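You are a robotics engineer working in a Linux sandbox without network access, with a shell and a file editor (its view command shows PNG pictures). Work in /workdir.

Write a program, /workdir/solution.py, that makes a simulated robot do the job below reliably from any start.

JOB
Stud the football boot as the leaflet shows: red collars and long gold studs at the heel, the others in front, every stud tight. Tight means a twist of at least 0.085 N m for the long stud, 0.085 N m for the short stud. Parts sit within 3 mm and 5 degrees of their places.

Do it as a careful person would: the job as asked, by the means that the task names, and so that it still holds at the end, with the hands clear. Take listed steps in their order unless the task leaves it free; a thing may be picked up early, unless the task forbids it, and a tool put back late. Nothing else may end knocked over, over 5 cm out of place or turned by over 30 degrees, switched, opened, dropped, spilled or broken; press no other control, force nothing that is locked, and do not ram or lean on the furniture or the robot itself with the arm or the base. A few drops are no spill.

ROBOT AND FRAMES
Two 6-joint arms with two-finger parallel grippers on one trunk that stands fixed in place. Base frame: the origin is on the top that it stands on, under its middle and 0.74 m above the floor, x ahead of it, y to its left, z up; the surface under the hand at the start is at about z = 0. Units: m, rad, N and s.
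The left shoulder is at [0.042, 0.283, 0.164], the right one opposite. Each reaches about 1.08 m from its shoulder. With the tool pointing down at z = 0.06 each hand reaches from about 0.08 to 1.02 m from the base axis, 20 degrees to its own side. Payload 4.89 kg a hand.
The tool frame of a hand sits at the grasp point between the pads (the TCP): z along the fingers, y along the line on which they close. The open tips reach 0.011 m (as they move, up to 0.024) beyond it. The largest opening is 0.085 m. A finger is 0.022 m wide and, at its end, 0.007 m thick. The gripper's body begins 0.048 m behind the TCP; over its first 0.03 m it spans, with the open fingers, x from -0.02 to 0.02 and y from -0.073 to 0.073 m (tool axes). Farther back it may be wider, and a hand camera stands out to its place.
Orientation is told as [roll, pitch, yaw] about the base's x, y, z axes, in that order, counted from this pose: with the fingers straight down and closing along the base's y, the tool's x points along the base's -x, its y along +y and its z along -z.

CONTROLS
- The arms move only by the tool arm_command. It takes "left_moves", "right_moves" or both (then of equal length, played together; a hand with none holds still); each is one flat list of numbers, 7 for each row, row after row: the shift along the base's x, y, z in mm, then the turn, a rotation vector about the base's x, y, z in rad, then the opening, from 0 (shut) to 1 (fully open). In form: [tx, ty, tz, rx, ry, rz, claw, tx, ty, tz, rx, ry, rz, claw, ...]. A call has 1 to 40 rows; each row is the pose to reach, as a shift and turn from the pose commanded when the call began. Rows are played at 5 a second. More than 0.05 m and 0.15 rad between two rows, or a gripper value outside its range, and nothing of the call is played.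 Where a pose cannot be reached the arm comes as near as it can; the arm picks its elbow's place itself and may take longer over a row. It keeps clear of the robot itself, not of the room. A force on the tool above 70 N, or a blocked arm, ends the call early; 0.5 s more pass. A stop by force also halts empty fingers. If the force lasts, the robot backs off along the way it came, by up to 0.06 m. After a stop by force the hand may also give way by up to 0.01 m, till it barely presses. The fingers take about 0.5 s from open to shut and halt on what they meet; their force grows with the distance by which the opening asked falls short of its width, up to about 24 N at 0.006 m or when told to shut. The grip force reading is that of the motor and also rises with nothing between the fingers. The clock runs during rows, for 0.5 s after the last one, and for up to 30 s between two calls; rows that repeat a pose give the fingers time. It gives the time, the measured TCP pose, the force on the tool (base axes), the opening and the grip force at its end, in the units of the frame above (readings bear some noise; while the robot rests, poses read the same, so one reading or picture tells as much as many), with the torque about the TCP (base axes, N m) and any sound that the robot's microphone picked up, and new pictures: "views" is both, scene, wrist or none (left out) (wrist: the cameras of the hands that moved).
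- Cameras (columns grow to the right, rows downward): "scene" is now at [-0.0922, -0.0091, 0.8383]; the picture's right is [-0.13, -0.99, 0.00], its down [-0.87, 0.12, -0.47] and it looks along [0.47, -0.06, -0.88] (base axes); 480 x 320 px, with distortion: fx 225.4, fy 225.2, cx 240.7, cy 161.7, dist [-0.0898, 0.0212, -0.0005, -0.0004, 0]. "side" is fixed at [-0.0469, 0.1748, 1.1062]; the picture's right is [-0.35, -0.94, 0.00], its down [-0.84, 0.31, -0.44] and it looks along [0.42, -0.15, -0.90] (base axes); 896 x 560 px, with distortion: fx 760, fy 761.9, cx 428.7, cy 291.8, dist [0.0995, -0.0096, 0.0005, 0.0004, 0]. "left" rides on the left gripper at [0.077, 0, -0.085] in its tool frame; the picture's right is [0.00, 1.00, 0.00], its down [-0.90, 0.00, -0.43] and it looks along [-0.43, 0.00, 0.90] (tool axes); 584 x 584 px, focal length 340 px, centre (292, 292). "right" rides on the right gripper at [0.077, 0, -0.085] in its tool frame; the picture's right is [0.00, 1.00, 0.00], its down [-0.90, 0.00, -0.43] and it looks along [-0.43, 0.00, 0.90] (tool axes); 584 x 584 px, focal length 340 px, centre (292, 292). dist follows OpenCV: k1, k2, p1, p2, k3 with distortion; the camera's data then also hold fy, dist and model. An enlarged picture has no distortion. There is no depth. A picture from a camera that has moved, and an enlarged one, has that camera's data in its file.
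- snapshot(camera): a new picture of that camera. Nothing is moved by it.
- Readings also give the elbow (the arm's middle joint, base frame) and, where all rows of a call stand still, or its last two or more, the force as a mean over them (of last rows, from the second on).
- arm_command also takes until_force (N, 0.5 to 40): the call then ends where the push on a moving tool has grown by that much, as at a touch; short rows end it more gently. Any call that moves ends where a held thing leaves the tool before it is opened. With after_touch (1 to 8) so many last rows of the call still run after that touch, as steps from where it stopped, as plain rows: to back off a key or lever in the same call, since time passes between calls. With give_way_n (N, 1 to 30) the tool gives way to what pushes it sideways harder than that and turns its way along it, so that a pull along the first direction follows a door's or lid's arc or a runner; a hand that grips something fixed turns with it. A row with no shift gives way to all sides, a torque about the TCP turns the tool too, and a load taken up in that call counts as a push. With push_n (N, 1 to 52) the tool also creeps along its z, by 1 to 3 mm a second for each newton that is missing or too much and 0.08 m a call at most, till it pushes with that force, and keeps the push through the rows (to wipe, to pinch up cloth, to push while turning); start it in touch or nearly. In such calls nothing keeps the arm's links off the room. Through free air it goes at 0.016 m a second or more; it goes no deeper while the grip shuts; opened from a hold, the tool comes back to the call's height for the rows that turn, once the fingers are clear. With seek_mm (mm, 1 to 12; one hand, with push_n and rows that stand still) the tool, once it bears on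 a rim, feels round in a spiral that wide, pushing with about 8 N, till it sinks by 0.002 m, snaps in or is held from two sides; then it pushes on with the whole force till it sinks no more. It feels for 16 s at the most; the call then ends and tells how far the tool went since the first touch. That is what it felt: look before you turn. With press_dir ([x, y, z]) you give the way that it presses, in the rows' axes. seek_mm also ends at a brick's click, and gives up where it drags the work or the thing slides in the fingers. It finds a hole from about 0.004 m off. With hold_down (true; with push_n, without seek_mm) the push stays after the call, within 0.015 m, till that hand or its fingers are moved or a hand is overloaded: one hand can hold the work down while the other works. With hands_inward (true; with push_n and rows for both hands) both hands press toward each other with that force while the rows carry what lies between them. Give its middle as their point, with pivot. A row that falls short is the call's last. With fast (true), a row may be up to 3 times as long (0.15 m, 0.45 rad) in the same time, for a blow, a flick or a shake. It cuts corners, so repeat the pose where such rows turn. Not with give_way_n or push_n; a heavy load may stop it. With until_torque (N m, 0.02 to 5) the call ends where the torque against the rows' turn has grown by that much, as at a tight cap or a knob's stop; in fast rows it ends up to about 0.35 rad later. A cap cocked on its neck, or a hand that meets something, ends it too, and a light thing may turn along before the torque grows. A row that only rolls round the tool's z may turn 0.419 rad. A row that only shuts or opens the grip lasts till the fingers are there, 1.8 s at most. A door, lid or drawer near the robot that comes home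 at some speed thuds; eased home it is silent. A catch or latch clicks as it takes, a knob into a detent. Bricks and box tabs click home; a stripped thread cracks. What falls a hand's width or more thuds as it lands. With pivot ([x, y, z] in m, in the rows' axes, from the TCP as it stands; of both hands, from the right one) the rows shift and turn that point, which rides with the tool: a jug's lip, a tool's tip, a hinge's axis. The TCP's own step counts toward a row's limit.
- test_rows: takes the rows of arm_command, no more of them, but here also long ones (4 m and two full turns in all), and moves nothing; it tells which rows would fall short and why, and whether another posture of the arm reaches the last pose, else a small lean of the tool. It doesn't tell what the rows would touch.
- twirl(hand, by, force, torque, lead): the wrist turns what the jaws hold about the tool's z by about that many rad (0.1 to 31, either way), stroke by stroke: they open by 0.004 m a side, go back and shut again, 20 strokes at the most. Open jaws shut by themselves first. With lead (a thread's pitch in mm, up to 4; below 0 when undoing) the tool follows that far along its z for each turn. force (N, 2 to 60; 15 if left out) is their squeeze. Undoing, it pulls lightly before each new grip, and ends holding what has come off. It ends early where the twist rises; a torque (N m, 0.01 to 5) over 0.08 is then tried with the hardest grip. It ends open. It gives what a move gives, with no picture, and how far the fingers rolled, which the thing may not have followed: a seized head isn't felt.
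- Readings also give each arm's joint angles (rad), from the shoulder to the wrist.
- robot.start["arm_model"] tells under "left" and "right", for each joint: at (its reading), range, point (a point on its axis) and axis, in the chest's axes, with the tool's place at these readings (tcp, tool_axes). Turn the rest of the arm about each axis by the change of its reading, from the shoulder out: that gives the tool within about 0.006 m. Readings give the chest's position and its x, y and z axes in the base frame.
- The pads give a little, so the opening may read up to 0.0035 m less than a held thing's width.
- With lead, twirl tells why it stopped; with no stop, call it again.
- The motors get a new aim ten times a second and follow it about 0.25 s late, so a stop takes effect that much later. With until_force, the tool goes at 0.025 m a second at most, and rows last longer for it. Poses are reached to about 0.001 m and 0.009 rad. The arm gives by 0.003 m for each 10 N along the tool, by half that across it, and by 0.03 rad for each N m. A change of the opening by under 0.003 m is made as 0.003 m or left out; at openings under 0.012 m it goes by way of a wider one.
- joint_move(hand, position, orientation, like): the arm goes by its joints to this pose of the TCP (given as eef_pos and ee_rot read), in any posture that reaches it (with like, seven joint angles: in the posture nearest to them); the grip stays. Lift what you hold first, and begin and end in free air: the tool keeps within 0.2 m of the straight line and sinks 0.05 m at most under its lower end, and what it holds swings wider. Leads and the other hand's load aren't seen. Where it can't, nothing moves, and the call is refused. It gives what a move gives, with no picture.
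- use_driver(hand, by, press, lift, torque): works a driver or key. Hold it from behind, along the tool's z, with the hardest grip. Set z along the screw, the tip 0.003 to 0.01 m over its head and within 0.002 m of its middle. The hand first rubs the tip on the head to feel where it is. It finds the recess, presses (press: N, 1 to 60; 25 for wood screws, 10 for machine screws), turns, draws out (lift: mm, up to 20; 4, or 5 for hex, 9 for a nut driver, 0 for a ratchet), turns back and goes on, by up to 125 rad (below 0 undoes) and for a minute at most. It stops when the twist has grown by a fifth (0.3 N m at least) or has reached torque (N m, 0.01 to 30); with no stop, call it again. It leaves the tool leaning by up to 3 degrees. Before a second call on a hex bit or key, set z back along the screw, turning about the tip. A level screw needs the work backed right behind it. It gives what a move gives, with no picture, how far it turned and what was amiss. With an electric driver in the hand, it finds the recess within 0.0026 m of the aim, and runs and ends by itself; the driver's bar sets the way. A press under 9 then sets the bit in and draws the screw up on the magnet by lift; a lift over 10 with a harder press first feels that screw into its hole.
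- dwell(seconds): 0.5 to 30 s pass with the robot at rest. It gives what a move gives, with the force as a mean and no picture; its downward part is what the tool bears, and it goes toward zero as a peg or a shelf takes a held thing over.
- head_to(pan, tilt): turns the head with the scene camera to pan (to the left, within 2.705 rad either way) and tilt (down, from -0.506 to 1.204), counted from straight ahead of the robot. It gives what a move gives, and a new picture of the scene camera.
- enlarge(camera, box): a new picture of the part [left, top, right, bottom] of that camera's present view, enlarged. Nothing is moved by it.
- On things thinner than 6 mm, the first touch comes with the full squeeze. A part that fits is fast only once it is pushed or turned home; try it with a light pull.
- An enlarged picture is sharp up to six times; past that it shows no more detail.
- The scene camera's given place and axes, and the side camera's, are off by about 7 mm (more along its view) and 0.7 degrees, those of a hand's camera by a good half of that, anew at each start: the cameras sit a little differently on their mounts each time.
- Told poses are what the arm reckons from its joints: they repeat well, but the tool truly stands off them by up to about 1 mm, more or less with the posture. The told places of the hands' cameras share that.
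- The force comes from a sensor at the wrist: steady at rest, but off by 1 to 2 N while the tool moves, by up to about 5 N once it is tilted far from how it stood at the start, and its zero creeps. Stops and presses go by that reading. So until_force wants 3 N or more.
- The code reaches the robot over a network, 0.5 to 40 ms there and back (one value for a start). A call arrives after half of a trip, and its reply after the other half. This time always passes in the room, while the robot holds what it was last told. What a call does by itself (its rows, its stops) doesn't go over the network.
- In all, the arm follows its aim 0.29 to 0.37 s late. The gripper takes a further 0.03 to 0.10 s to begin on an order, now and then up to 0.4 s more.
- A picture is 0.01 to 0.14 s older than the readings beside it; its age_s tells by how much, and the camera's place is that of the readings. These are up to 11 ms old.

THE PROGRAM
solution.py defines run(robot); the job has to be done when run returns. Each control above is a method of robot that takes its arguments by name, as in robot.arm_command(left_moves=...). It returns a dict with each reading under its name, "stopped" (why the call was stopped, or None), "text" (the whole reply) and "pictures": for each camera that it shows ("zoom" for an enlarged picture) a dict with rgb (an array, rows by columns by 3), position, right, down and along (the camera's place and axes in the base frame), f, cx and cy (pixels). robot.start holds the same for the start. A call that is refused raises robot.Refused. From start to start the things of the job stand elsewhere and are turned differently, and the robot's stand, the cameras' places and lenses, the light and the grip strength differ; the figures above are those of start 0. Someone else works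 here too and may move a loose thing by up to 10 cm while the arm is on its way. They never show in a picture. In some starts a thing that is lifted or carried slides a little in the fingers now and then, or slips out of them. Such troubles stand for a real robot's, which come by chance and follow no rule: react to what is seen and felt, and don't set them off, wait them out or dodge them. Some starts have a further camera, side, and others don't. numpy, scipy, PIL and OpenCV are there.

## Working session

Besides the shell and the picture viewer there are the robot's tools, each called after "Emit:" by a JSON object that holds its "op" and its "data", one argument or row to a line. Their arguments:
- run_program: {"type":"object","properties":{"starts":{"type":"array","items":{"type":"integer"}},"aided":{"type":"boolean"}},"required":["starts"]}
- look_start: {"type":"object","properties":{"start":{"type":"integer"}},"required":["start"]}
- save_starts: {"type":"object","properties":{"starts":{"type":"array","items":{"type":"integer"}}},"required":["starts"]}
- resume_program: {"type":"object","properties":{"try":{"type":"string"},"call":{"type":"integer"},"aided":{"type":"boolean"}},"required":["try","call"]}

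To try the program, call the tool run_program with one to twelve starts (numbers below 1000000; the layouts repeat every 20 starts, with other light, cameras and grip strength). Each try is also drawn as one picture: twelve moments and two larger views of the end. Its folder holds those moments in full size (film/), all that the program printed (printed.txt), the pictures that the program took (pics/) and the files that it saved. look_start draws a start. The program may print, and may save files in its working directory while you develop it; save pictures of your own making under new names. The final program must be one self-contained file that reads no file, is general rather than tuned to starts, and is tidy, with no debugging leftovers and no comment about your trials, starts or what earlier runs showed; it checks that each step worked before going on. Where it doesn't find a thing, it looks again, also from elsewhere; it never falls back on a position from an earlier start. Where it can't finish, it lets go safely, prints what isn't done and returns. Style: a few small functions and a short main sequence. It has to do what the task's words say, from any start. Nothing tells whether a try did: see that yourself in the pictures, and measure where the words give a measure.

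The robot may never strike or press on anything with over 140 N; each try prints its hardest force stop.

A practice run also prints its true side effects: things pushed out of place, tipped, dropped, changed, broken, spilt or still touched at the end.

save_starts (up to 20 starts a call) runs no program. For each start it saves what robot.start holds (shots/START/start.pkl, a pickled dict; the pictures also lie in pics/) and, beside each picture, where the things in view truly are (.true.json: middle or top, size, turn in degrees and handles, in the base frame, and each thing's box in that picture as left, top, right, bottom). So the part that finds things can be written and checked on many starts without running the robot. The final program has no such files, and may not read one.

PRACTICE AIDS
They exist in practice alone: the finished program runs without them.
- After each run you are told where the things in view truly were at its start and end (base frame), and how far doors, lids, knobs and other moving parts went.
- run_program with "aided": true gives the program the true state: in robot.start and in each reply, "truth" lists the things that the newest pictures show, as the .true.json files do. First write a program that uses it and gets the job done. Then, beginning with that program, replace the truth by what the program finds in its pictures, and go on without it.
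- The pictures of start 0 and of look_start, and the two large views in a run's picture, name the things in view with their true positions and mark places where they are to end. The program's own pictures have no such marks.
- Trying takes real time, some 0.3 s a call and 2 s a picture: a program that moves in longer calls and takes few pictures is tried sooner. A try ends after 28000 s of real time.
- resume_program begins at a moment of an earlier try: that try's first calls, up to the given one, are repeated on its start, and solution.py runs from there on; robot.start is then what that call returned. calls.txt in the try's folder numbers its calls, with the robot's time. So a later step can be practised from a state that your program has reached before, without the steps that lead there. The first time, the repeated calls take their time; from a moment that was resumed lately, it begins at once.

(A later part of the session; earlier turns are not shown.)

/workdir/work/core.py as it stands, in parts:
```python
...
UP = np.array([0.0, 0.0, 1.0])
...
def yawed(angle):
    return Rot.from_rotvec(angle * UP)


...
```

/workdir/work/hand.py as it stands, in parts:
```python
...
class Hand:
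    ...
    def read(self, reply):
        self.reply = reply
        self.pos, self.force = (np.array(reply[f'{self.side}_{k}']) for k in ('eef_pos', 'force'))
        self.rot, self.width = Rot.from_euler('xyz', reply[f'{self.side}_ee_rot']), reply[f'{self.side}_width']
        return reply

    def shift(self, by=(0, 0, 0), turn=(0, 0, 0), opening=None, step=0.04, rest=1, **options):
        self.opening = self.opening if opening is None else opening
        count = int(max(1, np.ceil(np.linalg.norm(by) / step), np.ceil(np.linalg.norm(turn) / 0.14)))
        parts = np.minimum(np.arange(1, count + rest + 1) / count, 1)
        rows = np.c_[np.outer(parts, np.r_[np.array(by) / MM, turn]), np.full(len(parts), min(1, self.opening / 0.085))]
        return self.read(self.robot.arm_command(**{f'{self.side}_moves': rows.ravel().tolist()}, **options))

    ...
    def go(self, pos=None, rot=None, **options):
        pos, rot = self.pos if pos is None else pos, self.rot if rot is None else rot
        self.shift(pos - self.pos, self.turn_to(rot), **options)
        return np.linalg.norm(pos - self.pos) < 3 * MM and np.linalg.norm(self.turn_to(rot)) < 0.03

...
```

Emit:
{"op": "run_program", "data": {
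  "starts": [24,25,39,41,47,48,52,53,55,57,58,63],
  "aided": true
}}

```text
start 24: the program ran to its end; ended at 1282 s after 397 calls; force stops 0; side effects: none; picture: runs/018_start24/film.png
truly, at the start (base frame, m): football boot middle [0.275, 0.132, 0.086], turned -74.0 degrees; red stud collar middle [0.312, 0.441, 0.014], turned -4.0 degrees; red stud collar middle [0.255, 0.335, 0.014], turned -90.0 degrees; yellow stud collar middle [0.255, 0.425, 0.014], turned -90.0 degrees; yellow stud collar middle [0.255, 0.38, 0.014], turned -90.0 degrees; yellow stud collar middle [0.301, 0.373, 0.014], turned -25.0 degrees; yellow stud collar middle [0.315, 0.335, 0.014], turned -90.0 degrees; long stud middle [0.257, -0.112, 0.025], turned -97.0 degrees; long stud middle [0.311, -0.164, 0.025], turned -97.0 degrees; short stud middle [0.263, -0.068, 0.023], turned -97.0 degrees; short stud middle [0.322, -0.075, 0.023], turned -97.0 degrees; short stud middle [0.317, -0.12, 0.023], turned -97.0 degrees; short stud middle [0.251, -0.157, 0.023], turned -97.0 degrees; stud board middle [0.287, -0.116, 0.01], turned -97.0 degrees
truly, at the end (base frame, m): football boot middle [0.274, 0.13, 0.086], turned -74.0 degrees; red stud collar middle [0.227, 0.219, 0.169], turned -4.0 degrees; red stud collar middle [0.267, 0.23, 0.169], turned -120.0 degrees; yellow stud collar middle [0.254, 0.093, 0.169], turned -91.0 degrees; yellow stud collar middle [0.309, 0.109, 0.169], turned -91.0 degrees; yellow stud collar middle [0.318, 0.054, 0.169], turned -27.0 degrees; yellow stud collar middle [0.275, 0.043, 0.169], turned -91.0 degrees; long stud middle [0.227, 0.219, 0.178], turned 97.0 degrees; long stud middle [0.268, 0.23, 0.178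], turned 96.0 degrees; short stud middle [0.254, 0.093, 0.176], turned 156.0 degrees; short stud middle [0.31, 0.109, 0.176], turned 36.0 degrees; short stud middle [0.318, 0.054, 0.176], turned 82.0 degrees; short stud middle [0.276, 0.042, 0.176], turned 92.0 degrees
real time 2490

start 25: the program ran to its end; ended at 1326 s after 400 calls; force stops 0; side effects: none; picture: runs/018_start25/film.png
truly, at the start (base frame, m): football boot middle [0.208, 0.033, 0.086], turned -128.0 degrees; red stud collar middle [0.265, 0.325, 0.014], turned -90.0 degrees; red stud collar middle [0.205, 0.235, 0.014], turned -90.0 degrees; yellow stud collar middle [0.194, 0.344, 0.014], turned -47.0 degrees; yellow stud collar middle [0.205, 0.28, 0.014], turned -90.0 degrees; yellow stud collar middle [0.265, 0.28, 0.014], turned -90.0 degrees; yellow stud collar middle [0.263, 0.219, 0.014], turned -94.0 degrees; long stud middle [0.211, -0.238, 0.025], turned -90.0 degrees; long stud middle [0.271, -0.283, 0.025], turned -90.0 degrees; short stud middle [0.211, -0.193, 0.023], turned -90.0 degrees; short stud middle [0.271, -0.193, 0.023], turned -90.0 degrees; short stud middle [0.271, -0.238, 0.023], turned -90.0 degrees; short stud middle [0.211, -0.283, 0.023], turned -90.0 degrees; boot leaflet middle [0.464, 0.374, 0.133], turned -90.0 degrees
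truly, at the end (base frame, m): football boot middle [0.207, 0.032, 0.086], turned -128.0 degrees; red stud collar middle [0.283, 0.097, 0.169], turned -74.0 degrees; red stud collar middle [0.25, 0.122, 0.169], turned -70.0 degrees; yellow stud collar middle [0.172, -0.048, 0.169], turned -32.0 degrees; yellow stud collar middle [0.211, -0.009, 0.169], turned -61.0 degrees; yellow stud collar middle [0.166, 0.026, 0.169], turned -69.0 degrees; yellow stud collar middle [0.137, -0.021, 0.169], turned -64.0 degrees; long stud middle [0.25, 0.123, 0.178], turned 96.0 degrees; long stud middle [0.283, 0.097, 0.178], turned 95.0 degrees; short stud middle [0.165, 0.026, 0.176], turned 95.0 degrees; short stud middle [0.172, -0.049, 0.176], turned 96.0 degrees; short stud middle [0.137, -0.022, 0.176], turned 94.0 degrees; short stud middle [0.211, -0.009, 0.176], turned 34.0 degrees
real time 2594

start 39: the program ran to its end; ended at 1321 s after 398 calls; force stops 0; side effects: none; picture: runs/018_start39/film.png
truly, at the start (base frame, m): football boot middle [0.248, -0.075, 0.086], turned 107.0 degrees; red stud collar middle [0.265, 0.225, 0.014], turned -90.0 degrees; red stud collar middle [0.205, 0.135, 0.014], turned -90.0 degrees; yellow stud collar middle [0.205, 0.225, 0.014], turned -90.0 degrees; yellow stud collar middle [0.205, 0.18, 0.014], turned -90.0 degrees; yellow stud collar middle [0.265, 0.18, 0.014], turned -90.0 degrees; yellow stud collar middle [0.265, 0.135, 0.014], turned -90.0 degrees; long stud middle [0.195, -0.329, 0.025], turned -90.0 degrees; long stud middle [0.255, -0.374, 0.025], turned -90.0 degrees; short stud middle [0.195, -0.284, 0.023], turned -90.0 degrees; short stud middle [0.255, -0.284, 0.023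], turned -90.0 degrees; short stud middle [0.255, -0.329, 0.023], turned -90.0 degrees; boot leaflet middle [0.441, 0.304, 0.133], turned -88.0 degrees; yellow duster middle [0.322, -0.578, 0.022], its own corners [[0.292, -0.624, 0.001], [0.207, -0.565, 0.001], [0.358, -0.606, 0.052], [0.38, -0.661, 0.001]], 20% lying open
truly, at the end (base frame, m): football boot middle [0.247, -0.075, 0.086], turned 107.0 degrees; red stud collar middle [0.296, -0.162, 0.169], turned -89.0 degrees; red stud collar middle [0.256, -0.175, 0.17], turned -61.0 degrees; yellow stud collar middle [0.243, 0.013, 0.169], turned -89.0 degrees; yellow stud collar middle [0.201, 0.0, 0.169], turned -89.0 degrees; yellow stud collar middle [0.211, -0.055, 0.169], turned -90.0 degrees; yellow stud collar middle [0.266, -0.038, 0.169], turned -89.0 degrees; long stud middle [0.256, -0.175, 0.178], turned 56.0 degrees; long stud middle [0.296, -0.163, 0.178], turned 97.0 degrees; short stud middle [0.266, -0.038, 0.176], turned 32.0 degrees; short stud middle [0.211, -0.055, 0.176], turned 158.0 degrees; short stud middle [0.201, 0.0, 0.176], turned 97.0 degrees; short stud middle [0.243, 0.013, 0.176], turned 37.0 degrees
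real time 2421

start 41: the program ran to its end; ended at 1345 s after 391 calls; force stops 0; side effects: none; picture: runs/018_start41/film.png
truly, at the start (base frame, m): football boot middle [0.352, 0.093, 0.086], turned -82.0 degrees; red stud collar middle [0.348, 0.377, 0.014], turned -171.0 degrees; red stud collar middle [0.324, 0.275, 0.014], turned -49.0 degrees; yellow stud collar middle [0.305, 0.375, 0.014], turned -90.0 degrees; yellow stud collar middle [0.305, 0.33, 0.014], turned -90.0 degrees; yellow stud collar middle [0.365, 0.33, 0.014], turned -90.0 degrees; yellow stud collar middle [0.365, 0.285, 0.014], turned -90.0 degrees; long stud middle [0.309, -0.192, 0.025], turned -88.0 degrees; long stud middle [0.371, -0.234, 0.025], turned -88.0 degrees; short stud middle [0.308, -0.147, 0.023], turned -88.0 degrees; short stud middle [0.368, -0.145, 0.023], turned -88.0 degrees; short stud middle [0.369, -0.19, 0.023], turned -88.0 degrees; short stud middle [0.311, -0.237, 0.023], turned -88.0 degrees; boot leaflet middle [0.57, 0.38, 0.133], turned -91.0 degrees; stud board middle [0.339, -0.191, 0.01], turned -88.0 degrees
truly, at the end (base frame, m): football boot middle [0.352, 0.091, 0.086], turned -82.0 degrees; red stud collar middle [0.318, 0.185, 0.169], turned 167.0 degrees; red stud collar middle [0.36, 0.191, 0.169], turned -19.0 degrees; yellow stud collar middle [0.385, 0.066, 0.169], turned -90.0 degrees; yellow stud collar middle [0.328, 0.058, 0.169], turned -104.0 degrees; yellow stud collar middle [0.385, 0.011, 0.169], turned -90.0 degrees; yellow stud collar middle [0.342, 0.004, 0.169], turned -120.0 degrees; long stud middle [0.318, 0.186, 0.178], turned 87.0 degrees; long stud middle [0.359, 0.191, 0.178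], turned 97.0 degrees; short stud middle [0.385, 0.01, 0.176], turned 96.0 degrees; short stud middle [0.385, 0.066, 0.176], turned 92.0 degrees; short stud middle [0.327, 0.058, 0.176], turned 96.0 degrees; short stud middle [0.342, 0.004, 0.176], turned 97.0 degrees
real time 2429

start 47: the program ran to its end; ended at 1335 s after 388 calls; force stops 0; side effects: none; picture: runs/018_start47/film.png
truly, at the start (base frame, m): football boot middle [0.357, 0.09, 0.086], turned -1.0 degrees; red stud collar middle [0.364, 0.3, 0.014], turned -89.0 degrees; red stud collar middle [0.306, 0.21, 0.014], turned -89.0 degrees; yellow stud collar middle [0.312, 0.304, 0.014], turned 56.0 degrees; yellow stud collar middle [0.305, 0.255, 0.014], turned -89.0 degrees; yellow stud collar middle [0.365, 0.255, 0.014], turned -89.0 degrees; yellow stud collar middle [0.366, 0.21, 0.014], turned -89.0 degrees; long stud middle [0.296, -0.219, 0.025], turned -90.0 degrees; long stud middle [0.356, -0.264, 0.025], turned -90.0 degrees; short stud middle [0.296, -0.174, 0.023], turned -90.0 degrees; short stud middle [0.356, -0.174, 0.023], turned -90.0 degrees; short stud middle [0.356, -0.219, 0.023], turned -90.0 degrees; short stud middle [0.296, -0.264, 0.023], turned -90.0 degrees; boot leaflet middle [0.568, 0.398, 0.133], turned -92.0 degrees; stud board middle [0.326, -0.219, 0.01], turned -90.0 degrees
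truly, at the end (base frame, m): football boot middle [0.357, 0.089, 0.086], turned -2.0 degrees; red stud collar middle [0.26, 0.112, 0.169], turned -90.0 degrees; red stud collar middle [0.259, 0.071, 0.169], turned -60.0 degrees; yellow stud collar middle [0.385, 0.059, 0.169], turned 58.0 degrees; yellow stud collar middle [0.388, 0.116, 0.169], turned -90.0 degrees; yellow stud collar middle [0.442, 0.108, 0.169], turned -90.0 degrees; yellow stud collar middle [0.441, 0.064, 0.169], turned -45.0 degrees; long stud middle [0.258, 0.071, 0.178], turned 94.0 degrees; long stud middle [0.26, 0.113, 0.178], turned 94.0 degrees; short stud middle [0.441, 0.064, 0.176], turned 93.0 degrees; short stud middle [0.442, 0.108, 0.176], turned 93.0 degrees; short stud middle [0.388, 0.117, 0.176], turned 92.0 degrees; short stud middle [0.386, 0.059, 0.176], turned 88.0 degrees
real time 2559

start 48: the program ran to its end; ended at 1338 s after 389 calls; force stops 0; side effects: none; picture: runs/018_start48/film.png
truly, at the start (base frame, m): football boot middle [0.308, 0.009, 0.086], turned 167.0 degrees; red stud collar middle [0.349, 0.283, 0.014], turned -108.0 degrees; red stud collar middle [0.315, 0.185, 0.014], turned 159.0 degrees; yellow stud collar middle [0.303, 0.267, 0.014], turned -91.0 degrees; yellow stud collar middle [0.302, 0.222, 0.014], turned -91.0 degrees; yellow stud collar middle [0.362, 0.221, 0.014], turned -91.0 degrees; yellow stud collar middle [0.361, 0.176, 0.014], turned -91.0 degrees; long stud middle [0.305, -0.268, 0.025], turned -90.0 degrees; long stud middle [0.364, -0.314, 0.025], turned -90.0 degrees; short stud middle [0.305, -0.223, 0.023], turned -90.0 degrees; short stud middle [0.365, -0.224, 0.023], turned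 -90.0 degrees; short stud middle [0.365, -0.269, 0.023], turned -90.0 degrees; short stud middle [0.304, -0.313, 0.023], turned -90.0 degrees; boot leaflet middle [0.571, 0.339, 0.133], turned -90.0 degrees; stud board middle [0.335, -0.269, 0.01], turned -90.0 degrees; yellow duster middle [0.421, -0.528, 0.022], its own corners [[0.392, -0.574, 0.001], [0.306, -0.515, 0.001], [0.458, -0.556, 0.052], [0.48, -0.611, 0.001]], 20% lying open
truly, at the end (base frame, m): football boot middle [0.306, 0.01, 0.086], turned 167.0 degrees; red stud collar middle [0.405, 0.008, 0.169], turned -110.0 degrees; red stud collar middle [0.396, -0.033, 0.169], turned 158.0 degrees; yellow stud collar middle [0.284, 0.045, 0.169], turned -93.0 degrees; yellow stud collar middle [0.27, -0.011, 0.169], turned -92.0 degrees; yellow stud collar middle [0.218, 0.008, 0.169], turned -92.0 degrees; yellow stud collar middle [0.229, 0.051, 0.169], turned -112.0 degrees; long stud middle [0.396, -0.033, 0.178], turned 96.0 degrees; long stud middle [0.406, 0.008, 0.178], turned 100.0 degrees; short stud middle [0.218, 0.008, 0.176], turned 94.0 degrees; short stud middle [0.228, 0.051, 0.176], turned 97.0 degrees; short stud middle [0.283, 0.045, 0.176], turned 75.0 degrees; short stud middle [0.27, -0.012, 0.176], turned 100.0 degrees
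real time 2432

start 52: the program ran to its end; ended at 1282 s after 389 calls; force stops 0; side effects: none; picture: runs/018_start52/film.png
truly, at the start (base frame, m): football boot middle [0.305, 0.008, 0.086], turned -77.0 degrees; red stud collar middle [0.322, 0.298, 0.014], turned -100.0 degrees; red stud collar middle [0.248, 0.219, 0.014], turned -100.0 degrees; yellow stud collar middle [0.263, 0.308, 0.014], turned -100.0 degrees; yellow stud collar middle [0.255, 0.263, 0.014], turned -100.0 degrees; yellow stud collar middle [0.315, 0.253, 0.014], turned -100.0 degrees; yellow stud collar middle [0.307, 0.209, 0.014], turned -100.0 degrees; long stud middle [0.25, -0.233, 0.025], turned -90.0 degrees; long stud middle [0.31, -0.278, 0.025], turned -90.0 degrees; short stud middle [0.25, -0.188, 0.023], turned -90.0 degrees; short stud middle [0.31, -0.188, 0.023], turned -90.0 degrees; short stud middle [0.31, -0.233, 0.023], turned -90.0 degrees; short stud middle [0.25, -0.278, 0.023], turned -90.0 degrees; boot leaflet middle [0.495, 0.382, 0.133], turned -91.0 degrees; stud board middle [0.28, -0.233, 0.01], turned -90.0 degrees
truly, at the end (base frame, m): football boot middle [0.304, 0.006, 0.086], turned -77.0 degrees; red stud collar middle [0.263, 0.097, 0.169], turned -101.0 degrees; red stud collar middle [0.304, 0.106, 0.169], turned -85.0 degrees; yellow stud collar middle [0.283, -0.029, 0.169], turned -102.0 degrees; yellow stud collar middle [0.345, -0.072, 0.169], turned -100.0 degrees; yellow stud collar middle [0.339, -0.017, 0.169], turned -100.0 degrees; yellow stud collar middle [0.302, -0.082, 0.169], turned -131.0 degrees; long stud middle [0.262, 0.097, 0.178], turned 98.0 degrees; long stud middle [0.303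, 0.106, 0.178], turned 98.0 degrees; short stud middle [0.283, -0.03, 0.176], turned 102.0 degrees; short stud middle [0.339, -0.017, 0.176], turned -24.0 degrees; short stud middle [0.302, -0.082, 0.176], turned 97.0 degrees; short stud middle [0.345, -0.072, 0.176], turned 98.0 degrees
real time 2337

start 53: the program ran to its end; ended at 1321 s after 390 calls; force stops 0; side effects: none; picture: runs/018_start53/film.png
truly, at the start (base frame, m): football boot middle [0.319, -0.047, 0.086], turned 30.0 degrees; red stud collar middle [0.315, 0.275, 0.014], turned -90.0 degrees; red stud collar middle [0.255, 0.185, 0.014], turned -90.0 degrees; yellow stud collar middle [0.255, 0.275, 0.014], turned -90.0 degrees; yellow stud collar middle [0.255, 0.23, 0.014], turned -90.0 degrees; yellow stud collar middle [0.315, 0.23, 0.014], turned -90.0 degrees; yellow stud collar middle [0.299, 0.188, 0.014], turned 52.0 degrees; long stud middle [0.25, -0.282, 0.025], turned -94.0 degrees; long stud middle [0.306, -0.332, 0.025], turned -94.0 degrees; short stud middle [0.253, -0.238, 0.023], turned -94.0 degrees; short stud middle [0.313, -0.242, 0.023], turned -94.0 degrees; short stud middle [0.31, -0.287, 0.023], turned -94.0 degrees; short stud middle [0.246, -0.327, 0.023], turned -94.0 degrees; boot leaflet middle [0.504, 0.337, 0.133], turned -84.0 degrees; stud board middle [0.28, -0.285, 0.01], turned -94.0 degrees; yellow duster middle [0.371, -0.528, 0.022], its own corners [[0.342, -0.574, 0.001], [0.256, -0.515, 0.001], [0.408, -0.556, 0.052], [0.43, -0.611, 0.001]], 20% lying open
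truly, at the end (base frame, m): football boot middle [0.319, -0.047, 0.086], turned 30.0 degrees; red stud collar middle [0.244, -0.114, 0.169], turned -89.0 degrees; red stud collar middle [0.223, -0.078, 0.169], turned -90.0 degrees; yellow stud collar middle [0.403, -0.023, 0.169], turned -89.0 degrees; yellow stud collar middle [0.382, 0.014, 0.169], turned -90.0 degrees; yellow stud collar middle [0.359, -0.056, 0.169], turned -89.0 degrees; yellow stud collar middle [0.33, -0.007, 0.169], turned 54.0 degrees; long stud middle [0.224, -0.078, 0.178], turned 96.0 degrees; long stud middle [0.245, -0.114, 0.178], turned 102.0 degrees; short stud middle [0.33, -0.007, 0.176], turned 95.0 degrees; short stud middle [0.359, -0.057, 0.176], turned 95.0 degrees; short stud middle [0.381, 0.015, 0.176], turned 101.0 degrees; short stud middle [0.403, -0.023, 0.176], turned 91.0 degrees
real time 2525

start 55: the program ran to its end; ended at 1317 s after 402 calls; force stops 0; side effects: none; picture: runs/018_start55/film.png
truly, at the start (base frame, m): football boot middle [0.301, 0.004, 0.086], turned -70.0 degrees; red stud collar middle [0.307, 0.322, 0.014], turned -83.0 degrees; red stud collar middle [0.258, 0.226, 0.014], turned -83.0 degrees; yellow stud collar middle [0.248, 0.315, 0.014], turned -83.0 degrees; yellow stud collar middle [0.253, 0.271, 0.014], turned -83.0 degrees; yellow stud collar middle [0.313, 0.278, 0.014], turned -83.0 degrees; yellow stud collar middle [0.318, 0.233, 0.014], turned -83.0 degrees; long stud middle [0.255, -0.24, 0.025], turned -90.0 degrees; long stud middle [0.315, -0.285, 0.025], turned -90.0 degrees; short stud middle [0.255, -0.195, 0.023], turned -90.0 degrees; short stud middle [0.315, -0.195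, 0.023], turned -90.0 degrees; short stud middle [0.315, -0.24, 0.023], turned -90.0 degrees; short stud middle [0.255, -0.285, 0.023], turned -90.0 degrees; boot leaflet middle [0.504, 0.4, 0.133], turned -91.0 degrees; stud board middle [0.285, -0.24, 0.01], turned -90.0 degrees; collar board middle [0.283, 0.274, 0.005], turned -83.0 degrees
truly, at the end (base frame, m): football boot middle [0.299, 0.002, 0.086], turned -70.0 degrees; red stud collar middle [0.247, 0.088, 0.169], turned -84.0 degrees; red stud collar middle [0.286, 0.102, 0.169], turned -59.0 degrees; yellow stud collar middle [0.282, -0.036, 0.169], turned -83.0 degrees; yellow stud collar middle [0.308, -0.085, 0.169], turned -71.0 degrees; yellow stud collar middle [0.336, -0.016, 0.169], turned -61.0 degrees; yellow stud collar middle [0.348, -0.07, 0.169], turned -84.0 degrees; long stud middle [0.286, 0.102, 0.178], turned 96.0 degrees; long stud middle [0.247, 0.088, 0.178], turned 94.0 degrees; short stud middle [0.348, -0.07, 0.176], turned 99.0 degrees; short stud middle [0.307, -0.085, 0.176], turned 154.0 degrees; short stud middle [0.337, -0.016, 0.176], turned 95.0 degrees; short stud middle [0.282, -0.035, 0.176], turned 94.0 degrees
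real time 2411
   TROUBLE red collar missed 0.0

start 57: the program ran to its end; ended at 1346 s after 397 calls; force stops 0; side effects: none; picture: runs/018_start57/film.png
truly, at the start (base frame, m): football boot middle [0.254, -0.02, 0.086], turned 178.0 degrees; red stud collar middle [0.315, 0.326, 0.014], turned -89.0 degrees; red stud collar middle [0.258, 0.235, 0.014], turned -89.0 degrees; yellow stud collar middle [0.255, 0.325, 0.014], turned -89.0 degrees; yellow stud collar middle [0.257, 0.28, 0.014], turned -89.0 degrees; yellow stud collar middle [0.317, 0.281, 0.014], turned -89.0 degrees; yellow stud collar middle [0.318, 0.236, 0.014], turned -89.0 degrees; long stud middle [0.255, -0.218, 0.025], turned -87.0 degrees; long stud middle [0.317, -0.26, 0.025], turned -87.0 degrees; short stud middle [0.253, -0.174, 0.023], turned -87.0 degrees; short stud middle [0.313, -0.17, 0.023], turned -87.0 degrees; short stud middle [0.315, -0.215, 0.023], turned -87.0 degrees; short stud middle [0.257, -0.263, 0.023], turned -87.0 degrees; boot leaflet middle [0.509, 0.336, 0.133], turned -78.0 degrees; stud board middle [0.285, -0.217, 0.01], turned -87.0 degrees; collar board middle [0.287, 0.28, 0.005], turned -89.0 degrees
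truly, at the end (base frame, m): football boot middle [0.252, -0.022, 0.086], turned 178.0 degrees; red stud collar middle [0.35, -0.004, 0.169], turned -62.0 degrees; red stud collar middle [0.35, -0.046, 0.169], turned -88.0 degrees; yellow stud collar middle [0.221, -0.049, 0.169], turned -88.0 degrees; yellow stud collar middle [0.167, -0.041, 0.169], turned -86.0 degrees; yellow stud collar middle [0.223, 0.008, 0.169], turned -90.0 degrees; yellow stud collar middle [0.167, 0.003, 0.169], turned -92.0 degrees; long stud middle [0.349, -0.046, 0.178], turned 97.0 degrees; long stud middle [0.35, -0.004, 0.178], turned 94.0 degrees; short stud middle [0.221, -0.05, 0.176], turned 102.0 degrees; short stud middle [0.166, -0.041, 0.176], turned 96.0 degrees; short stud middle [0.223, 0.008, 0.176], turned 95.0 degrees; short stud middle [0.168, 0.003, 0.176], turned 93.0 degrees
real time 2460
   TROUBLE yellow collar gone

start 58: the program ran to its end; ended at 1332 s after 389 calls; force stops 0; side effects: none; picture: runs/018_start58/film.png
truly, at the start (base frame, m): football boot middle [0.279, -0.034, 0.086], turned 36.0 degrees; red stud collar middle [0.306, 0.284, 0.014], turned -86.0 degrees; red stud collar middle [0.259, 0.181, 0.014], turned 119.0 degrees; yellow stud collar middle [0.246, 0.28, 0.014], turned -86.0 degrees; yellow stud collar middle [0.249, 0.235, 0.014], turned -86.0 degrees; yellow stud collar middle [0.328, 0.238, 0.014], turned -88.0 degrees; yellow stud collar middle [0.326, 0.175, 0.014], turned -130.0 degrees; long stud middle [0.252, -0.262, 0.025], turned -89.0 degrees; long stud middle [0.313, -0.306, 0.025], turned -89.0 degrees; short stud middle [0.252, -0.217, 0.023], turned -89.0 degrees; short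 stud middle [0.312, -0.216, 0.023], turned -89.0 degrees; short stud middle [0.312, -0.261, 0.023], turned -89.0 degrees; short stud middle [0.253, -0.307, 0.023], turned -89.0 degrees; boot leaflet middle [0.495, 0.329, 0.133], turned -96.0 degrees; yellow duster middle [0.372, -0.528, 0.022], its own corners [[0.342, -0.574, 0.001], [0.257, -0.515, 0.001], [0.408, -0.556, 0.052], [0.43, -0.611, 0.001]], 20% lying open; stud board middle [0.282, -0.261, 0.01], turned -89.0 degrees
truly, at the end (base frame, m): football boot middle [0.279, -0.035, 0.086], turned 35.0 degrees; red stud collar middle [0.187, -0.074, 0.169], turned -87.0 degrees; red stud collar middle [0.211, -0.108, 0.169], turned 118.0 degrees; yellow stud collar middle [0.32, -0.041, 0.169], turned -87.0 degrees; yellow stud collar middle [0.286, 0.006, 0.169], turned -86.0 degrees; yellow stud collar middle [0.335, 0.032, 0.169], turned -88.0 degrees; yellow stud collar middle [0.361, -0.003, 0.169], turned -131.0 degrees; long stud middle [0.187, -0.074, 0.178], turned 81.0 degrees; long stud middle [0.211, -0.108, 0.178], turned 92.0 degrees; short stud middle [0.32, -0.041, 0.176], turned 97.0 degrees; short stud middle [0.336, 0.032, 0.176], turned 97.0 degrees; short stud middle [0.361, -0.003, 0.176], turned 95.0 degrees; short stud middle [0.287, 0.006, 0.176], turned 96.0 degrees
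real time 2364

start 63: the program ran to its end; ended at 1303 s after 397 calls; force stops 0; side effects: none; picture: runs/018_start63/film.png
truly, at the start (base frame, m): football boot middle [0.287, 0.008, 0.086], turned 157.0 degrees; red stud collar middle [0.317, 0.306, 0.014], turned -95.0 degrees; red stud collar middle [0.249, 0.222, 0.014], turned -95.0 degrees; yellow stud collar middle [0.257, 0.312, 0.014], turned -95.0 degrees; yellow stud collar middle [0.253, 0.267, 0.014], turned -95.0 degrees; yellow stud collar middle [0.313, 0.262, 0.014], turned -95.0 degrees; yellow stud collar middle [0.308, 0.217, 0.014], turned -95.0 degrees; long stud middle [0.259, -0.219, 0.025], turned -84.0 degrees; long stud middle [0.323, -0.258, 0.025], turned -84.0 degrees; short stud middle [0.254, -0.175, 0.023], turned -84.0 degrees; short stud middle [0.314, -0.169, 0.023], turned -84.0 degrees; short stud middle [0.319, -0.214, 0.023], turned -84.0 degrees; short stud middle [0.263, -0.264, 0.023], turned -84.0 degrees; boot leaflet middle [0.488, 0.351, 0.133], turned -88.0 degrees; stud board middle [0.289, -0.217, 0.01], turned -84.0 degrees
truly, at the end (base frame, m): football boot middle [0.286, 0.007, 0.086], turned 158.0 degrees; red stud collar middle [0.384, -0.01, 0.169], turned -92.0 degrees; red stud collar middle [0.369, -0.049, 0.169], turned -94.0 degrees; yellow stud collar middle [0.247, -0.008, 0.169], turned -95.0 degrees; yellow stud collar middle [0.269, 0.045, 0.169], turned -95.0 degrees; yellow stud collar middle [0.2, 0.019, 0.169], turned -94.0 degrees; yellow stud collar middle [0.216, 0.06, 0.169], turned -95.0 degrees; long stud middle [0.369, -0.049, 0.178], turned 94.0 degrees; long stud middle [0.385, -0.011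, 0.178], turned 102.0 degrees; short stud middle [0.247, -0.008, 0.176], turned 92.0 degrees; short stud middle [0.269, 0.045, 0.176], turned 95.0 degrees; short stud middle [0.199, 0.019, 0.176], turned 93.0 degrees; short stud middle [0.216, 0.06, 0.176], turned 94.0 degrees
real time 2360
   TROUBLE red collar gone
```

```bash
cd /workdir; grep -h '!!' runs/018_*/out.txt | grep -v 'it sank' | cut -c1-220; grep -h twirl runs/018_start24/out.txt | cut -c1-200 | head -12; python3 - <<'E'
import re,glob,numpy as np
np.set_printoptions(suppress=True, linewidth=200, precision=2)
T=[];Z=[];S=[];D=[];TG=[];F=[];N=[]
for d in sorted(glob.glob('runs/018_*')):
    L=open(d+'/out.txt').read().split('\n')
    for i,l in enumerate(L):
        num=lambda s:np.array([float(x) for x in re.findall(r'-?\d+\.?\d*(?:e-?\d+)?',s)])
        if l.startswith('   turned'): T.append(num(l)[0]); Z.append(num(L[i-1])[:3])
        if l.startswith('   down'): D.append(num(l))
        if l.startswith('   seek'): S.append(num(l))
        if l.startswith('   target'): TG.append(num(l))
        if l.startswith('   gripped'): F.append(num(l))
        if l.startswith('   near'): N.append(num(l)[-1])
P=lambda a:np.percentile(a,[0,10,50,90,100],axis=0).T
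print('turned',P(T)); print('end',P(Z)); D=np.array(D); print('down stud',P(D[D[:,3]<0.016][:,2]),'collar',P(D[D[:,3]>0.016][:,2])); print(len(S),'seek',P(S)); print('target',P(TG)[1:5]); print('grip',P(F)[[0,4]]*[[1000],[1]]); print('near',P(N))
E
grep -h 'inhand' runs/018_*/out.txt | python3 -c "
import sys,numpy as np
v=[eval(l[10:l.rindex(']')+1]) for l in sys.stdin]; v=np.array([x[0] for x in v if x]); print(len(v),np.percentile(v,[0,2,10,50,90,100],axis=0).round(1))"; grep -h calib runs/018*/out.txt | awk '{print $2,$3,$(NF-1),$NF}' | paste - - - - - -
```

```text
   !! call 269 ['shift', 'pick', 'run', 'run'] ["right hand out of reach, approached as far as the arm can: row 1 (row 1: the arm would meet the robot's body; short by 0.006 m and 0.0 rad)"]
   twirl [ 0.1639  0.1647 34.7   ] 12.566 5 None [-1.061  0.002  0.005] [0.07, -0.01, -0.03]
   twirl [ 0.1639  0.3647 34.5   ] 12.566 5 None [-1.065  0.011  0.005] [-0.02, -0.02, -0.04]
   twirl [-0.1361  0.8647 33.3   ] 8.133 5 the twist at the wrist rose to the torque asked for [ 1.166  0.008 -0.005] [0.02, 0.04, -0.02]
   twirl [-0.0444 -0.0791 35.4   ] 12.566 5 None [-1.056  0.     0.004] [0.08, 0.02, -0.02]
   twirl [-0.3444  0.1209 33.9   ] 12.566 5 None [-1.058  0.009  0.005] [0.06, 0.09, -0.01]
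   twirl [-0.6444  0.0209 33.5   ] 8.133 5 the twist at the wrist rose to the torque asked for [ 1.182 -0.007  0.   ] [0.09, 0.05, -0.03]
   twirl [ 0.4445 -0.4119 36.3   ] 12.566 5 None [-1.053  0.     0.014] [0.1, -0.01, -0.03]
   twirl [ 0.8445 -0.0119 33.3   ] 12.566 5 None [-1.058  0.002  0.003] [0.02, 0.02, -0.02]
   twirl [ 1.0445 -0.0119 33.4   ] 7.871 5 the twist at the wrist rose to the torque asked for [1.171 0.    0.002] [0.06, 0.0, -0.04]
   twirl [-0.0133 -0.1134 36.    ] 12.566 5 None [-1.054  0.012  0.   ] [0.02, 0.02, -0.04]
   twirl [ 0.0867 -0.1134 33.5   ] 12.566 5 None [-1.051  0.005 -0.007] [0.03, -0.02, -0.03]
   twirl [-0.4133  0.2866 33.7   ] 7.871 5 the twist at the wrist rose to the torque asked for [ 1.171 -0.009  0.   ] [0.09, 0.05, -0.05]
turned [32.01 32.75 33.07 33.3  33.35]
end [[-1.77 -1.17 -0.28  0.62  1.07]
 [-1.48 -0.97 -0.42  0.39  0.86]
 [32.7  33.1  33.45 33.8  34.2 ]]
down stud [12.5  12.81 13.27 13.6  15.1 ] collar [-0.7  -0.4  -0.05  5.8   6.1 ]
14 seek [[-0.74 -0.55 -0.13  0.33  0.99]
 [-0.94 -0.18  0.36  0.62  0.71]
 [-0.5  -0.34 -0.02  0.1   0.31]]
target [[-2.69 -1.22 -0.26  0.66  2.31]
 [-3.17 -1.18 -0.13  0.93  1.75]
 [ 0.    0.    0.    0.    0.  ]
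 [ 0.83  0.95  0.97  0.99  1.  ]]
grip [[ 0.  13.9 14.1 20.8 20.9]
 [25.4 25.9 36.1 39.9 40.5]]
near [0.   0.97 0.99 1.   1.  ]
144 [[-2.5 -0.9  1.2  0. ]
 [-1.8 -0.8  2.1  0. ]
 [-1.  -0.4  2.5  0. ]
 [-0.3  0.   4.4  0. ]
 [ 0.3  0.5  5.   1. ]
 [ 1.   1.   8.3  2. ]]
right 26 0.62 1.7	left 25 0.57 2.24	right 25 0.38 1.62	left 26 0.3 1.18	right 18 0.4 2.54	left 24 0.6 1.91
right 24 0.28 2.32	left 25 0.13 0.66	right 26 0.26 1.37	left 25 0.49 1.72	right 22 0.76 18.94	left 27 0.24 0.82
right 26 0.45 1.83	left 25 0.26 0.95	right 26 0.37 1.22	left 26 0.38 1.51	right 27 0.38 1.78	left 26 0.4 1.26
right 26 0.34 1.72	left 23 0.6 2.04	right 26 0.48 1.59	left 26 0.38 1.96	right 27 0.32 1.11	left 27 0.43 1.32
```

```bash
cd /workdir; grep twirl runs/018_start24/calls.txt | head -4; cat > work/t.py <<'E'
def run(robot):
    h=Hand(robot,'right')
    def yaw():
        T=robot.snapshot(camera='right')['truth']
        return [(t['name'][:8],t['yaw']) for t in T if t['name']=='football boot' or (t['name']=='long stud' and t['centre'][2]>0.1)]
    print(yaw())
    h.shift(opening=0); 
    def tq(tag):
        r=h.read(robot.dwell(seconds=1)); print(tag,h.rot.as_euler('ZYX')[0].round(3),r['right_torque'],h.force,h.width,yaw())
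    tq('shut')
    for i in range(7):
        h.shift(turn=-0.03*UP); tq('on')
    h.shift(opening=0.022); tq('open')
    for t in (0.15,0.2,0.25,0.3,0.4):
        r=h.read(robot.twirl(hand='right',by=2,force=15,torque=t,lead=0.8))
        print(t,r['fingers rolled'],r['stopped'],[l for l in r['text'].split('\n') if 'heard' in l],yaw())
E
cat work/core.py work/hand.py work/t.py > solution.py
```

```text
120 217.6 s twirl
122 265.1 s twirl
124 308.1 s twirl
152 385.4 s twirl
```

Emit:
{"op": "resume_program", "data": {
  "try": "018_start24",
  "call": 124,
  "aided": true
}}

```text
start 24: the program ran to its end; ended at 384 s after 39 calls; force stops 0; side effects: none; picture: runs/019_start24/film.png
truly, at the start (base frame, m): football boot middle [0.275, 0.132, 0.086], turned -74.0 degrees; red stud collar middle [0.312, 0.441, 0.014], turned -4.0 degrees; red stud collar middle [0.255, 0.335, 0.014], turned -90.0 degrees; yellow stud collar middle [0.255, 0.425, 0.014], turned -90.0 degrees; yellow stud collar middle [0.255, 0.38, 0.014], turned -90.0 degrees; yellow stud collar middle [0.301, 0.373, 0.014], turned -25.0 degrees; yellow stud collar middle [0.315, 0.335, 0.014], turned -90.0 degrees; long stud middle [0.257, -0.112, 0.025], turned -97.0 degrees; long stud middle [0.311, -0.164, 0.025], turned -97.0 degrees; short stud middle [0.263, -0.068, 0.023], turned -97.0 degrees; short stud middle [0.322, -0.075, 0.023], turned -97.0 degrees; short stud middle [0.317, -0.12, 0.023], turned -97.0 degrees; short stud middle [0.251, -0.157, 0.023], turned -97.0 degrees; stud board middle [0.287, -0.116, 0.01], turned -97.0 degrees
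truly, at the end (base frame, m): football boot middle [0.275, 0.132, 0.086], turned -74.0 degrees; red stud collar middle [0.228, 0.221, 0.17], turned -3.0 degrees; red stud collar middle [0.268, 0.232, 0.169], turned -121.0 degrees; yellow stud collar middle [0.255, 0.425, 0.014], turned -90.0 degrees; yellow stud collar middle [0.255, 0.38, 0.014], turned -90.0 degrees; yellow stud collar middle [0.301, 0.373, 0.014], turned -25.0 degrees; yellow stud collar middle [0.315, 0.335, 0.014], turned -90.0 degrees; long stud middle [0.257, -0.112, 0.025], turned -97.0 degrees; long stud middle [0.268, 0.232, 0.178], turned 24.0 degrees; short stud middle [0.263, -0.068, 0.023], turned -97.0 degrees; short stud middle [0.322, -0.075, 0.023], turned -97.0 degrees; short stud middle [0.317, -0.12, 0.023], turned -97.0 degrees; short stud middle [0.251, -0.157, 0.023], turned -97.0 degrees; collar board middle [0.285, 0.38, 0.005], turned -90.0 degrees; boot leaflet middle [0.511, 0.427, 0.133], turned -82.0 degrees; stud board middle [0.287, -0.116, 0.01], turned -97.0 degrees
[('football', -74.0), ('long stu', 96.0)]
shut 1.166 [0.05, 0.06, -0.04] [ 0.3 -0.2  0.1] 0.014 [('football', -74.0), ('long stu', 96.0)]
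on 1.136 [0.01, -0.02, -0.02] [ 0.2 -0.2  0.5] 0.014 [('football', -74.0), ('long stu', 96.0)]
on 1.107 [0.04, -0.03, 0.0] [ 0.1 -0.4  0.5] 0.014 [('football', -74.0), ('long stu', 94.0)]
on 1.077 [0.03, -0.1, 0.02] [-0.4 -0.5  0.6] 0.014 [('football', -74.0), ('long stu', 93.0)]
on 1.042 [0.13, 0.0, 0.04] [-0.1 -0.2  0.4] 0.014 [('football', -74.0), ('long stu', 91.0)]
on 1.016 [0.07, 0.05, 0.02] [ 0.3 -0.6  0.4] 0.014 [('football', -74.0), ('long stu', 89.0)]
on 0.983 [0.02, 0.04, 0.02] [-0.1 -0.7  0.4] 0.014 [('football', -74.0), ('long stu', 88.0)]
on 0.956 [0.17, 0.08, 0.05] [-0.1 -1.1  0.8] 0.014 [('football', -74.0), ('long stu', 86.0)]
open 0.956 [0.04, 0.03, -0.03] [ 0.3 -0.3  0.3] 0.0228 [('football', -74.0), ('long stu', 86.0)]
0.15 0.0 the twist at the wrist rose to the torque asked for [] [('football', -74.0), ('long stu', 81.0)]
0.2 0.017 the twist at the wrist rose to the torque asked for [] [('football', -74.0), ('long stu', 75.0)]
0.25 0.017 the twist at the wrist rose to the torque asked for [] [('football', -74.0), ('long stu', 71.0)]
0.3 0.017 the twist at the wrist rose to the torque asked for [] [('football', -74.0), ('long stu', 69.0)]
0.4 2.007 None [] [('football', -74.0), ('long stu', 24.0)]
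```

```bash
cd /workdir; cat > work/t.py <<'E'
def run(robot):
    h=Hand(robot,'right')
    def yaw():
        T=robot.snapshot(camera='right')['truth']
        return [t['yaw'] for t in T if t['name']=='football boot' or (t['name']=='long stud' and t['centre'][2]>0.1)]
    r=h.read(robot.twirl(hand='right',by=2*np.pi,force=15,lead=0.8)); print(r['fingers rolled'],r['stopped'],h.rot.as_euler('ZYX'),yaw())
    h.opening=0.022
    h.go(None,yawed(h.rot.as_euler('ZYX')[0]+np.pi))
    h.shift(opening=0); h.shift(turn=-1.3*UP); 
    for i in range(30):
        a=h.shift(turn=-0.06*UP,rest=0)['right_torque'][2]
        b=[h.read(robot.dwell(seconds=0.5))['right_torque'][2] for _ in range(3)]
        print(round(np.degrees(h.rot.as_euler('ZYX')[0]),1),a,b,h.width,h.force,yaw(),[l for l in h.reply['text'].split('\n') if 'heard' in l])
        if h.width>0.0155: break
E
cat work/core.py work/hand.py work/t.py > solution.py
```

```text
(no output)
```

Emit:
{"op": "resume_program", "data": {
  "try": "018_start24",
  "call": 123,
  "aided": true
}}

```text
start 24: the program ran to its end; ended at 397 s after 131 calls; force stops 0; side effects: footy stud1 is still touched; picture: runs/020_start24/film.png
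truly, at the start (base frame, m): football boot middle [0.275, 0.132, 0.086], turned -74.0 degrees; red stud collar middle [0.312, 0.441, 0.014], turned -4.0 degrees; red stud collar middle [0.255, 0.335, 0.014], turned -90.0 degrees; yellow stud collar middle [0.255, 0.425, 0.014], turned -90.0 degrees; yellow stud collar middle [0.255, 0.38, 0.014], turned -90.0 degrees; yellow stud collar middle [0.301, 0.373, 0.014], turned -25.0 degrees; yellow stud collar middle [0.315, 0.335, 0.014], turned -90.0 degrees; long stud middle [0.257, -0.112, 0.025], turned -97.0 degrees; long stud middle [0.311, -0.164, 0.025], turned -97.0 degrees; short stud middle [0.263, -0.068, 0.023], turned -97.0 degrees; short stud middle [0.322, -0.075, 0.023], turned -97.0 degrees; short stud middle [0.317, -0.12, 0.023], turned -97.0 degrees; short stud middle [0.251, -0.157, 0.023], turned -97.0 degrees; stud board middle [0.287, -0.116, 0.01], turned -97.0 degrees
truly, at the end (base frame, m): football boot middle [0.275, 0.132, 0.086], turned -74.0 degrees; red stud collar middle [0.228, 0.221, 0.17], turned -3.0 degrees; red stud collar middle [0.268, 0.232, 0.169], turned -123.0 degrees; yellow stud collar middle [0.255, 0.425, 0.014], turned -90.0 degrees; yellow stud collar middle [0.255, 0.38, 0.014], turned -90.0 degrees; yellow stud collar middle [0.301, 0.373, 0.014], turned -25.0 degrees; yellow stud collar middle [0.315, 0.335, 0.014], turned -90.0 degrees; long stud middle [0.257, -0.112, 0.025], turned -97.0 degrees; long stud middle [0.269, 0.232, 0.178], turned 66.0 degrees; short stud middle [0.263, -0.068, 0.023], turned -97.0 degrees; short stud middle [0.322, -0.075, 0.023], turned -97.0 degrees; short stud middle [0.317, -0.12, 0.023], turned -97.0 degrees; short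 stud middle [0.251, -0.157, 0.023], turned -97.0 degrees; collar board middle [0.285, 0.38, 0.005], turned -90.0 degrees; boot leaflet middle [0.511, 0.427, 0.133], turned -82.0 degrees; stud board middle [0.287, -0.116, 0.01], turned -97.0 degrees
6.283 None [-1.061  0.005 -0.003] [-74.0, -151.0]
41.3 -0.02 [-0.01, -0.01, -0.01] 0.014 [ 0.  -0.4  0.4] [-74.0, 131.0] []
37.8 -0.01 [-0.02, -0.02, -0.02] 0.014 [-0.1 -0.1  0.6] [-74.0, 128.0] []
34.2 -0.02 [-0.02, -0.03, -0.03] 0.014 [ 0.  -0.4  0.6] [-74.0, 124.0] []
31.1 -0.01 [-0.02, -0.03, -0.02] 0.014 [ 0.2 -0.5  0.6] [-74.0, 121.0] []
27.4 -0.01 [-0.02, -0.02, -0.02] 0.014 [ 0.2 -0.4  0. ] [-74.0, 118.0] []
24.2 0.0 [-0.01, -0.01, -0.01] 0.014 [ 0.2 -0.7 -3.1] [-74.0, 114.0] []
20.7 0.02 [0.0, 0.0, -0.01] 0.014 [-0.2 -0.3 -3. ] [-74.0, 111.0] []
17.3 0.02 [-0.01, 0.0, 0.0] 0.014 [-0.3 -0.9 -3.1] [-74.0, 107.0] []
13.8 0.03 [-0.01, 0.0, 0.0] 0.014 [ 0.4 -0.2 -3. ] [-74.0, 104.0] []
10.4 0.04 [0.01, 0.0, 0.02] 0.014 [ 0.  -0.4 -3. ] [-74.0, 101.0] []
6.8 0.07 [-0.01, 0.0, -0.01] 0.014 [ 0.4 -0.7 -3.1] [-74.0, 97.0] []
3.5 0.1 [0.01, 0.01, 0.0] 0.014 [ 0.2 -0.7  0.1] [-74.0, 94.0] []
0.0 0.14 [0.04, 0.03, 0.04] 0.014 [-0.3  0.2  0.2] [-74.0, 91.0] []
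-3.5 0.17 [0.07, 0.05, 0.03] 0.014 [ 0.1 -0.4  0.1] [-74.0, 88.0] []
-7.0 0.22 [0.08, 0.08, 0.06] 0.014 [ 0.  -0.2 -0.1] [-74.0, 85.0] []
-10.4 0.25 [0.11, 0.09, 0.06] 0.014 [0.3 0.  0.1] [-74.0, 82.0] []
-13.8 0.24 [0.13, 0.11, 0.11] 0.014 [-0.2 -0.7 -0.1] [-74.0, 78.0] []
-17.2 0.28 [0.13, 0.07, 0.08] 0.014 [ 0.2  0.2 -0.6] [-74.0, 76.0] []
-20.5 0.38 [0.14, 0.13, 0.13] 0.0144 [-0.2 -0.2 -0.1] [-74.0, 73.0] []
-24.0 0.36 [0.19, 0.15, 0.15] 0.0144 [-0.1  0.1 -0.5] [-74.0, 70.0] []
-27.4 0.36 [0.15, 0.15, 0.1] 0.0144 [ 0.2 -0.2  0. ] [-74.0, 69.0] []
-30.8 0.36 [0.17, 0.13, 0.09] 0.0148 [ 0.4  0.  -0.6] [-74.0, 68.0] []
-34.2 0.3 [0.14, 0.09, 0.13] 0.0152 [-0.2 -0.2  0.2] [-74.0, 67.0] []
-37.9 0.27 [0.11, 0.09, 0.07] 0.0152 [ 0.1 -0.9  0.2] [-74.0, 66.0] []
-41.2 0.25 [0.16, 0.12, 0.09] 0.0156 [-0.3  0.3 -0.4] [-74.0, 66.0] []
```

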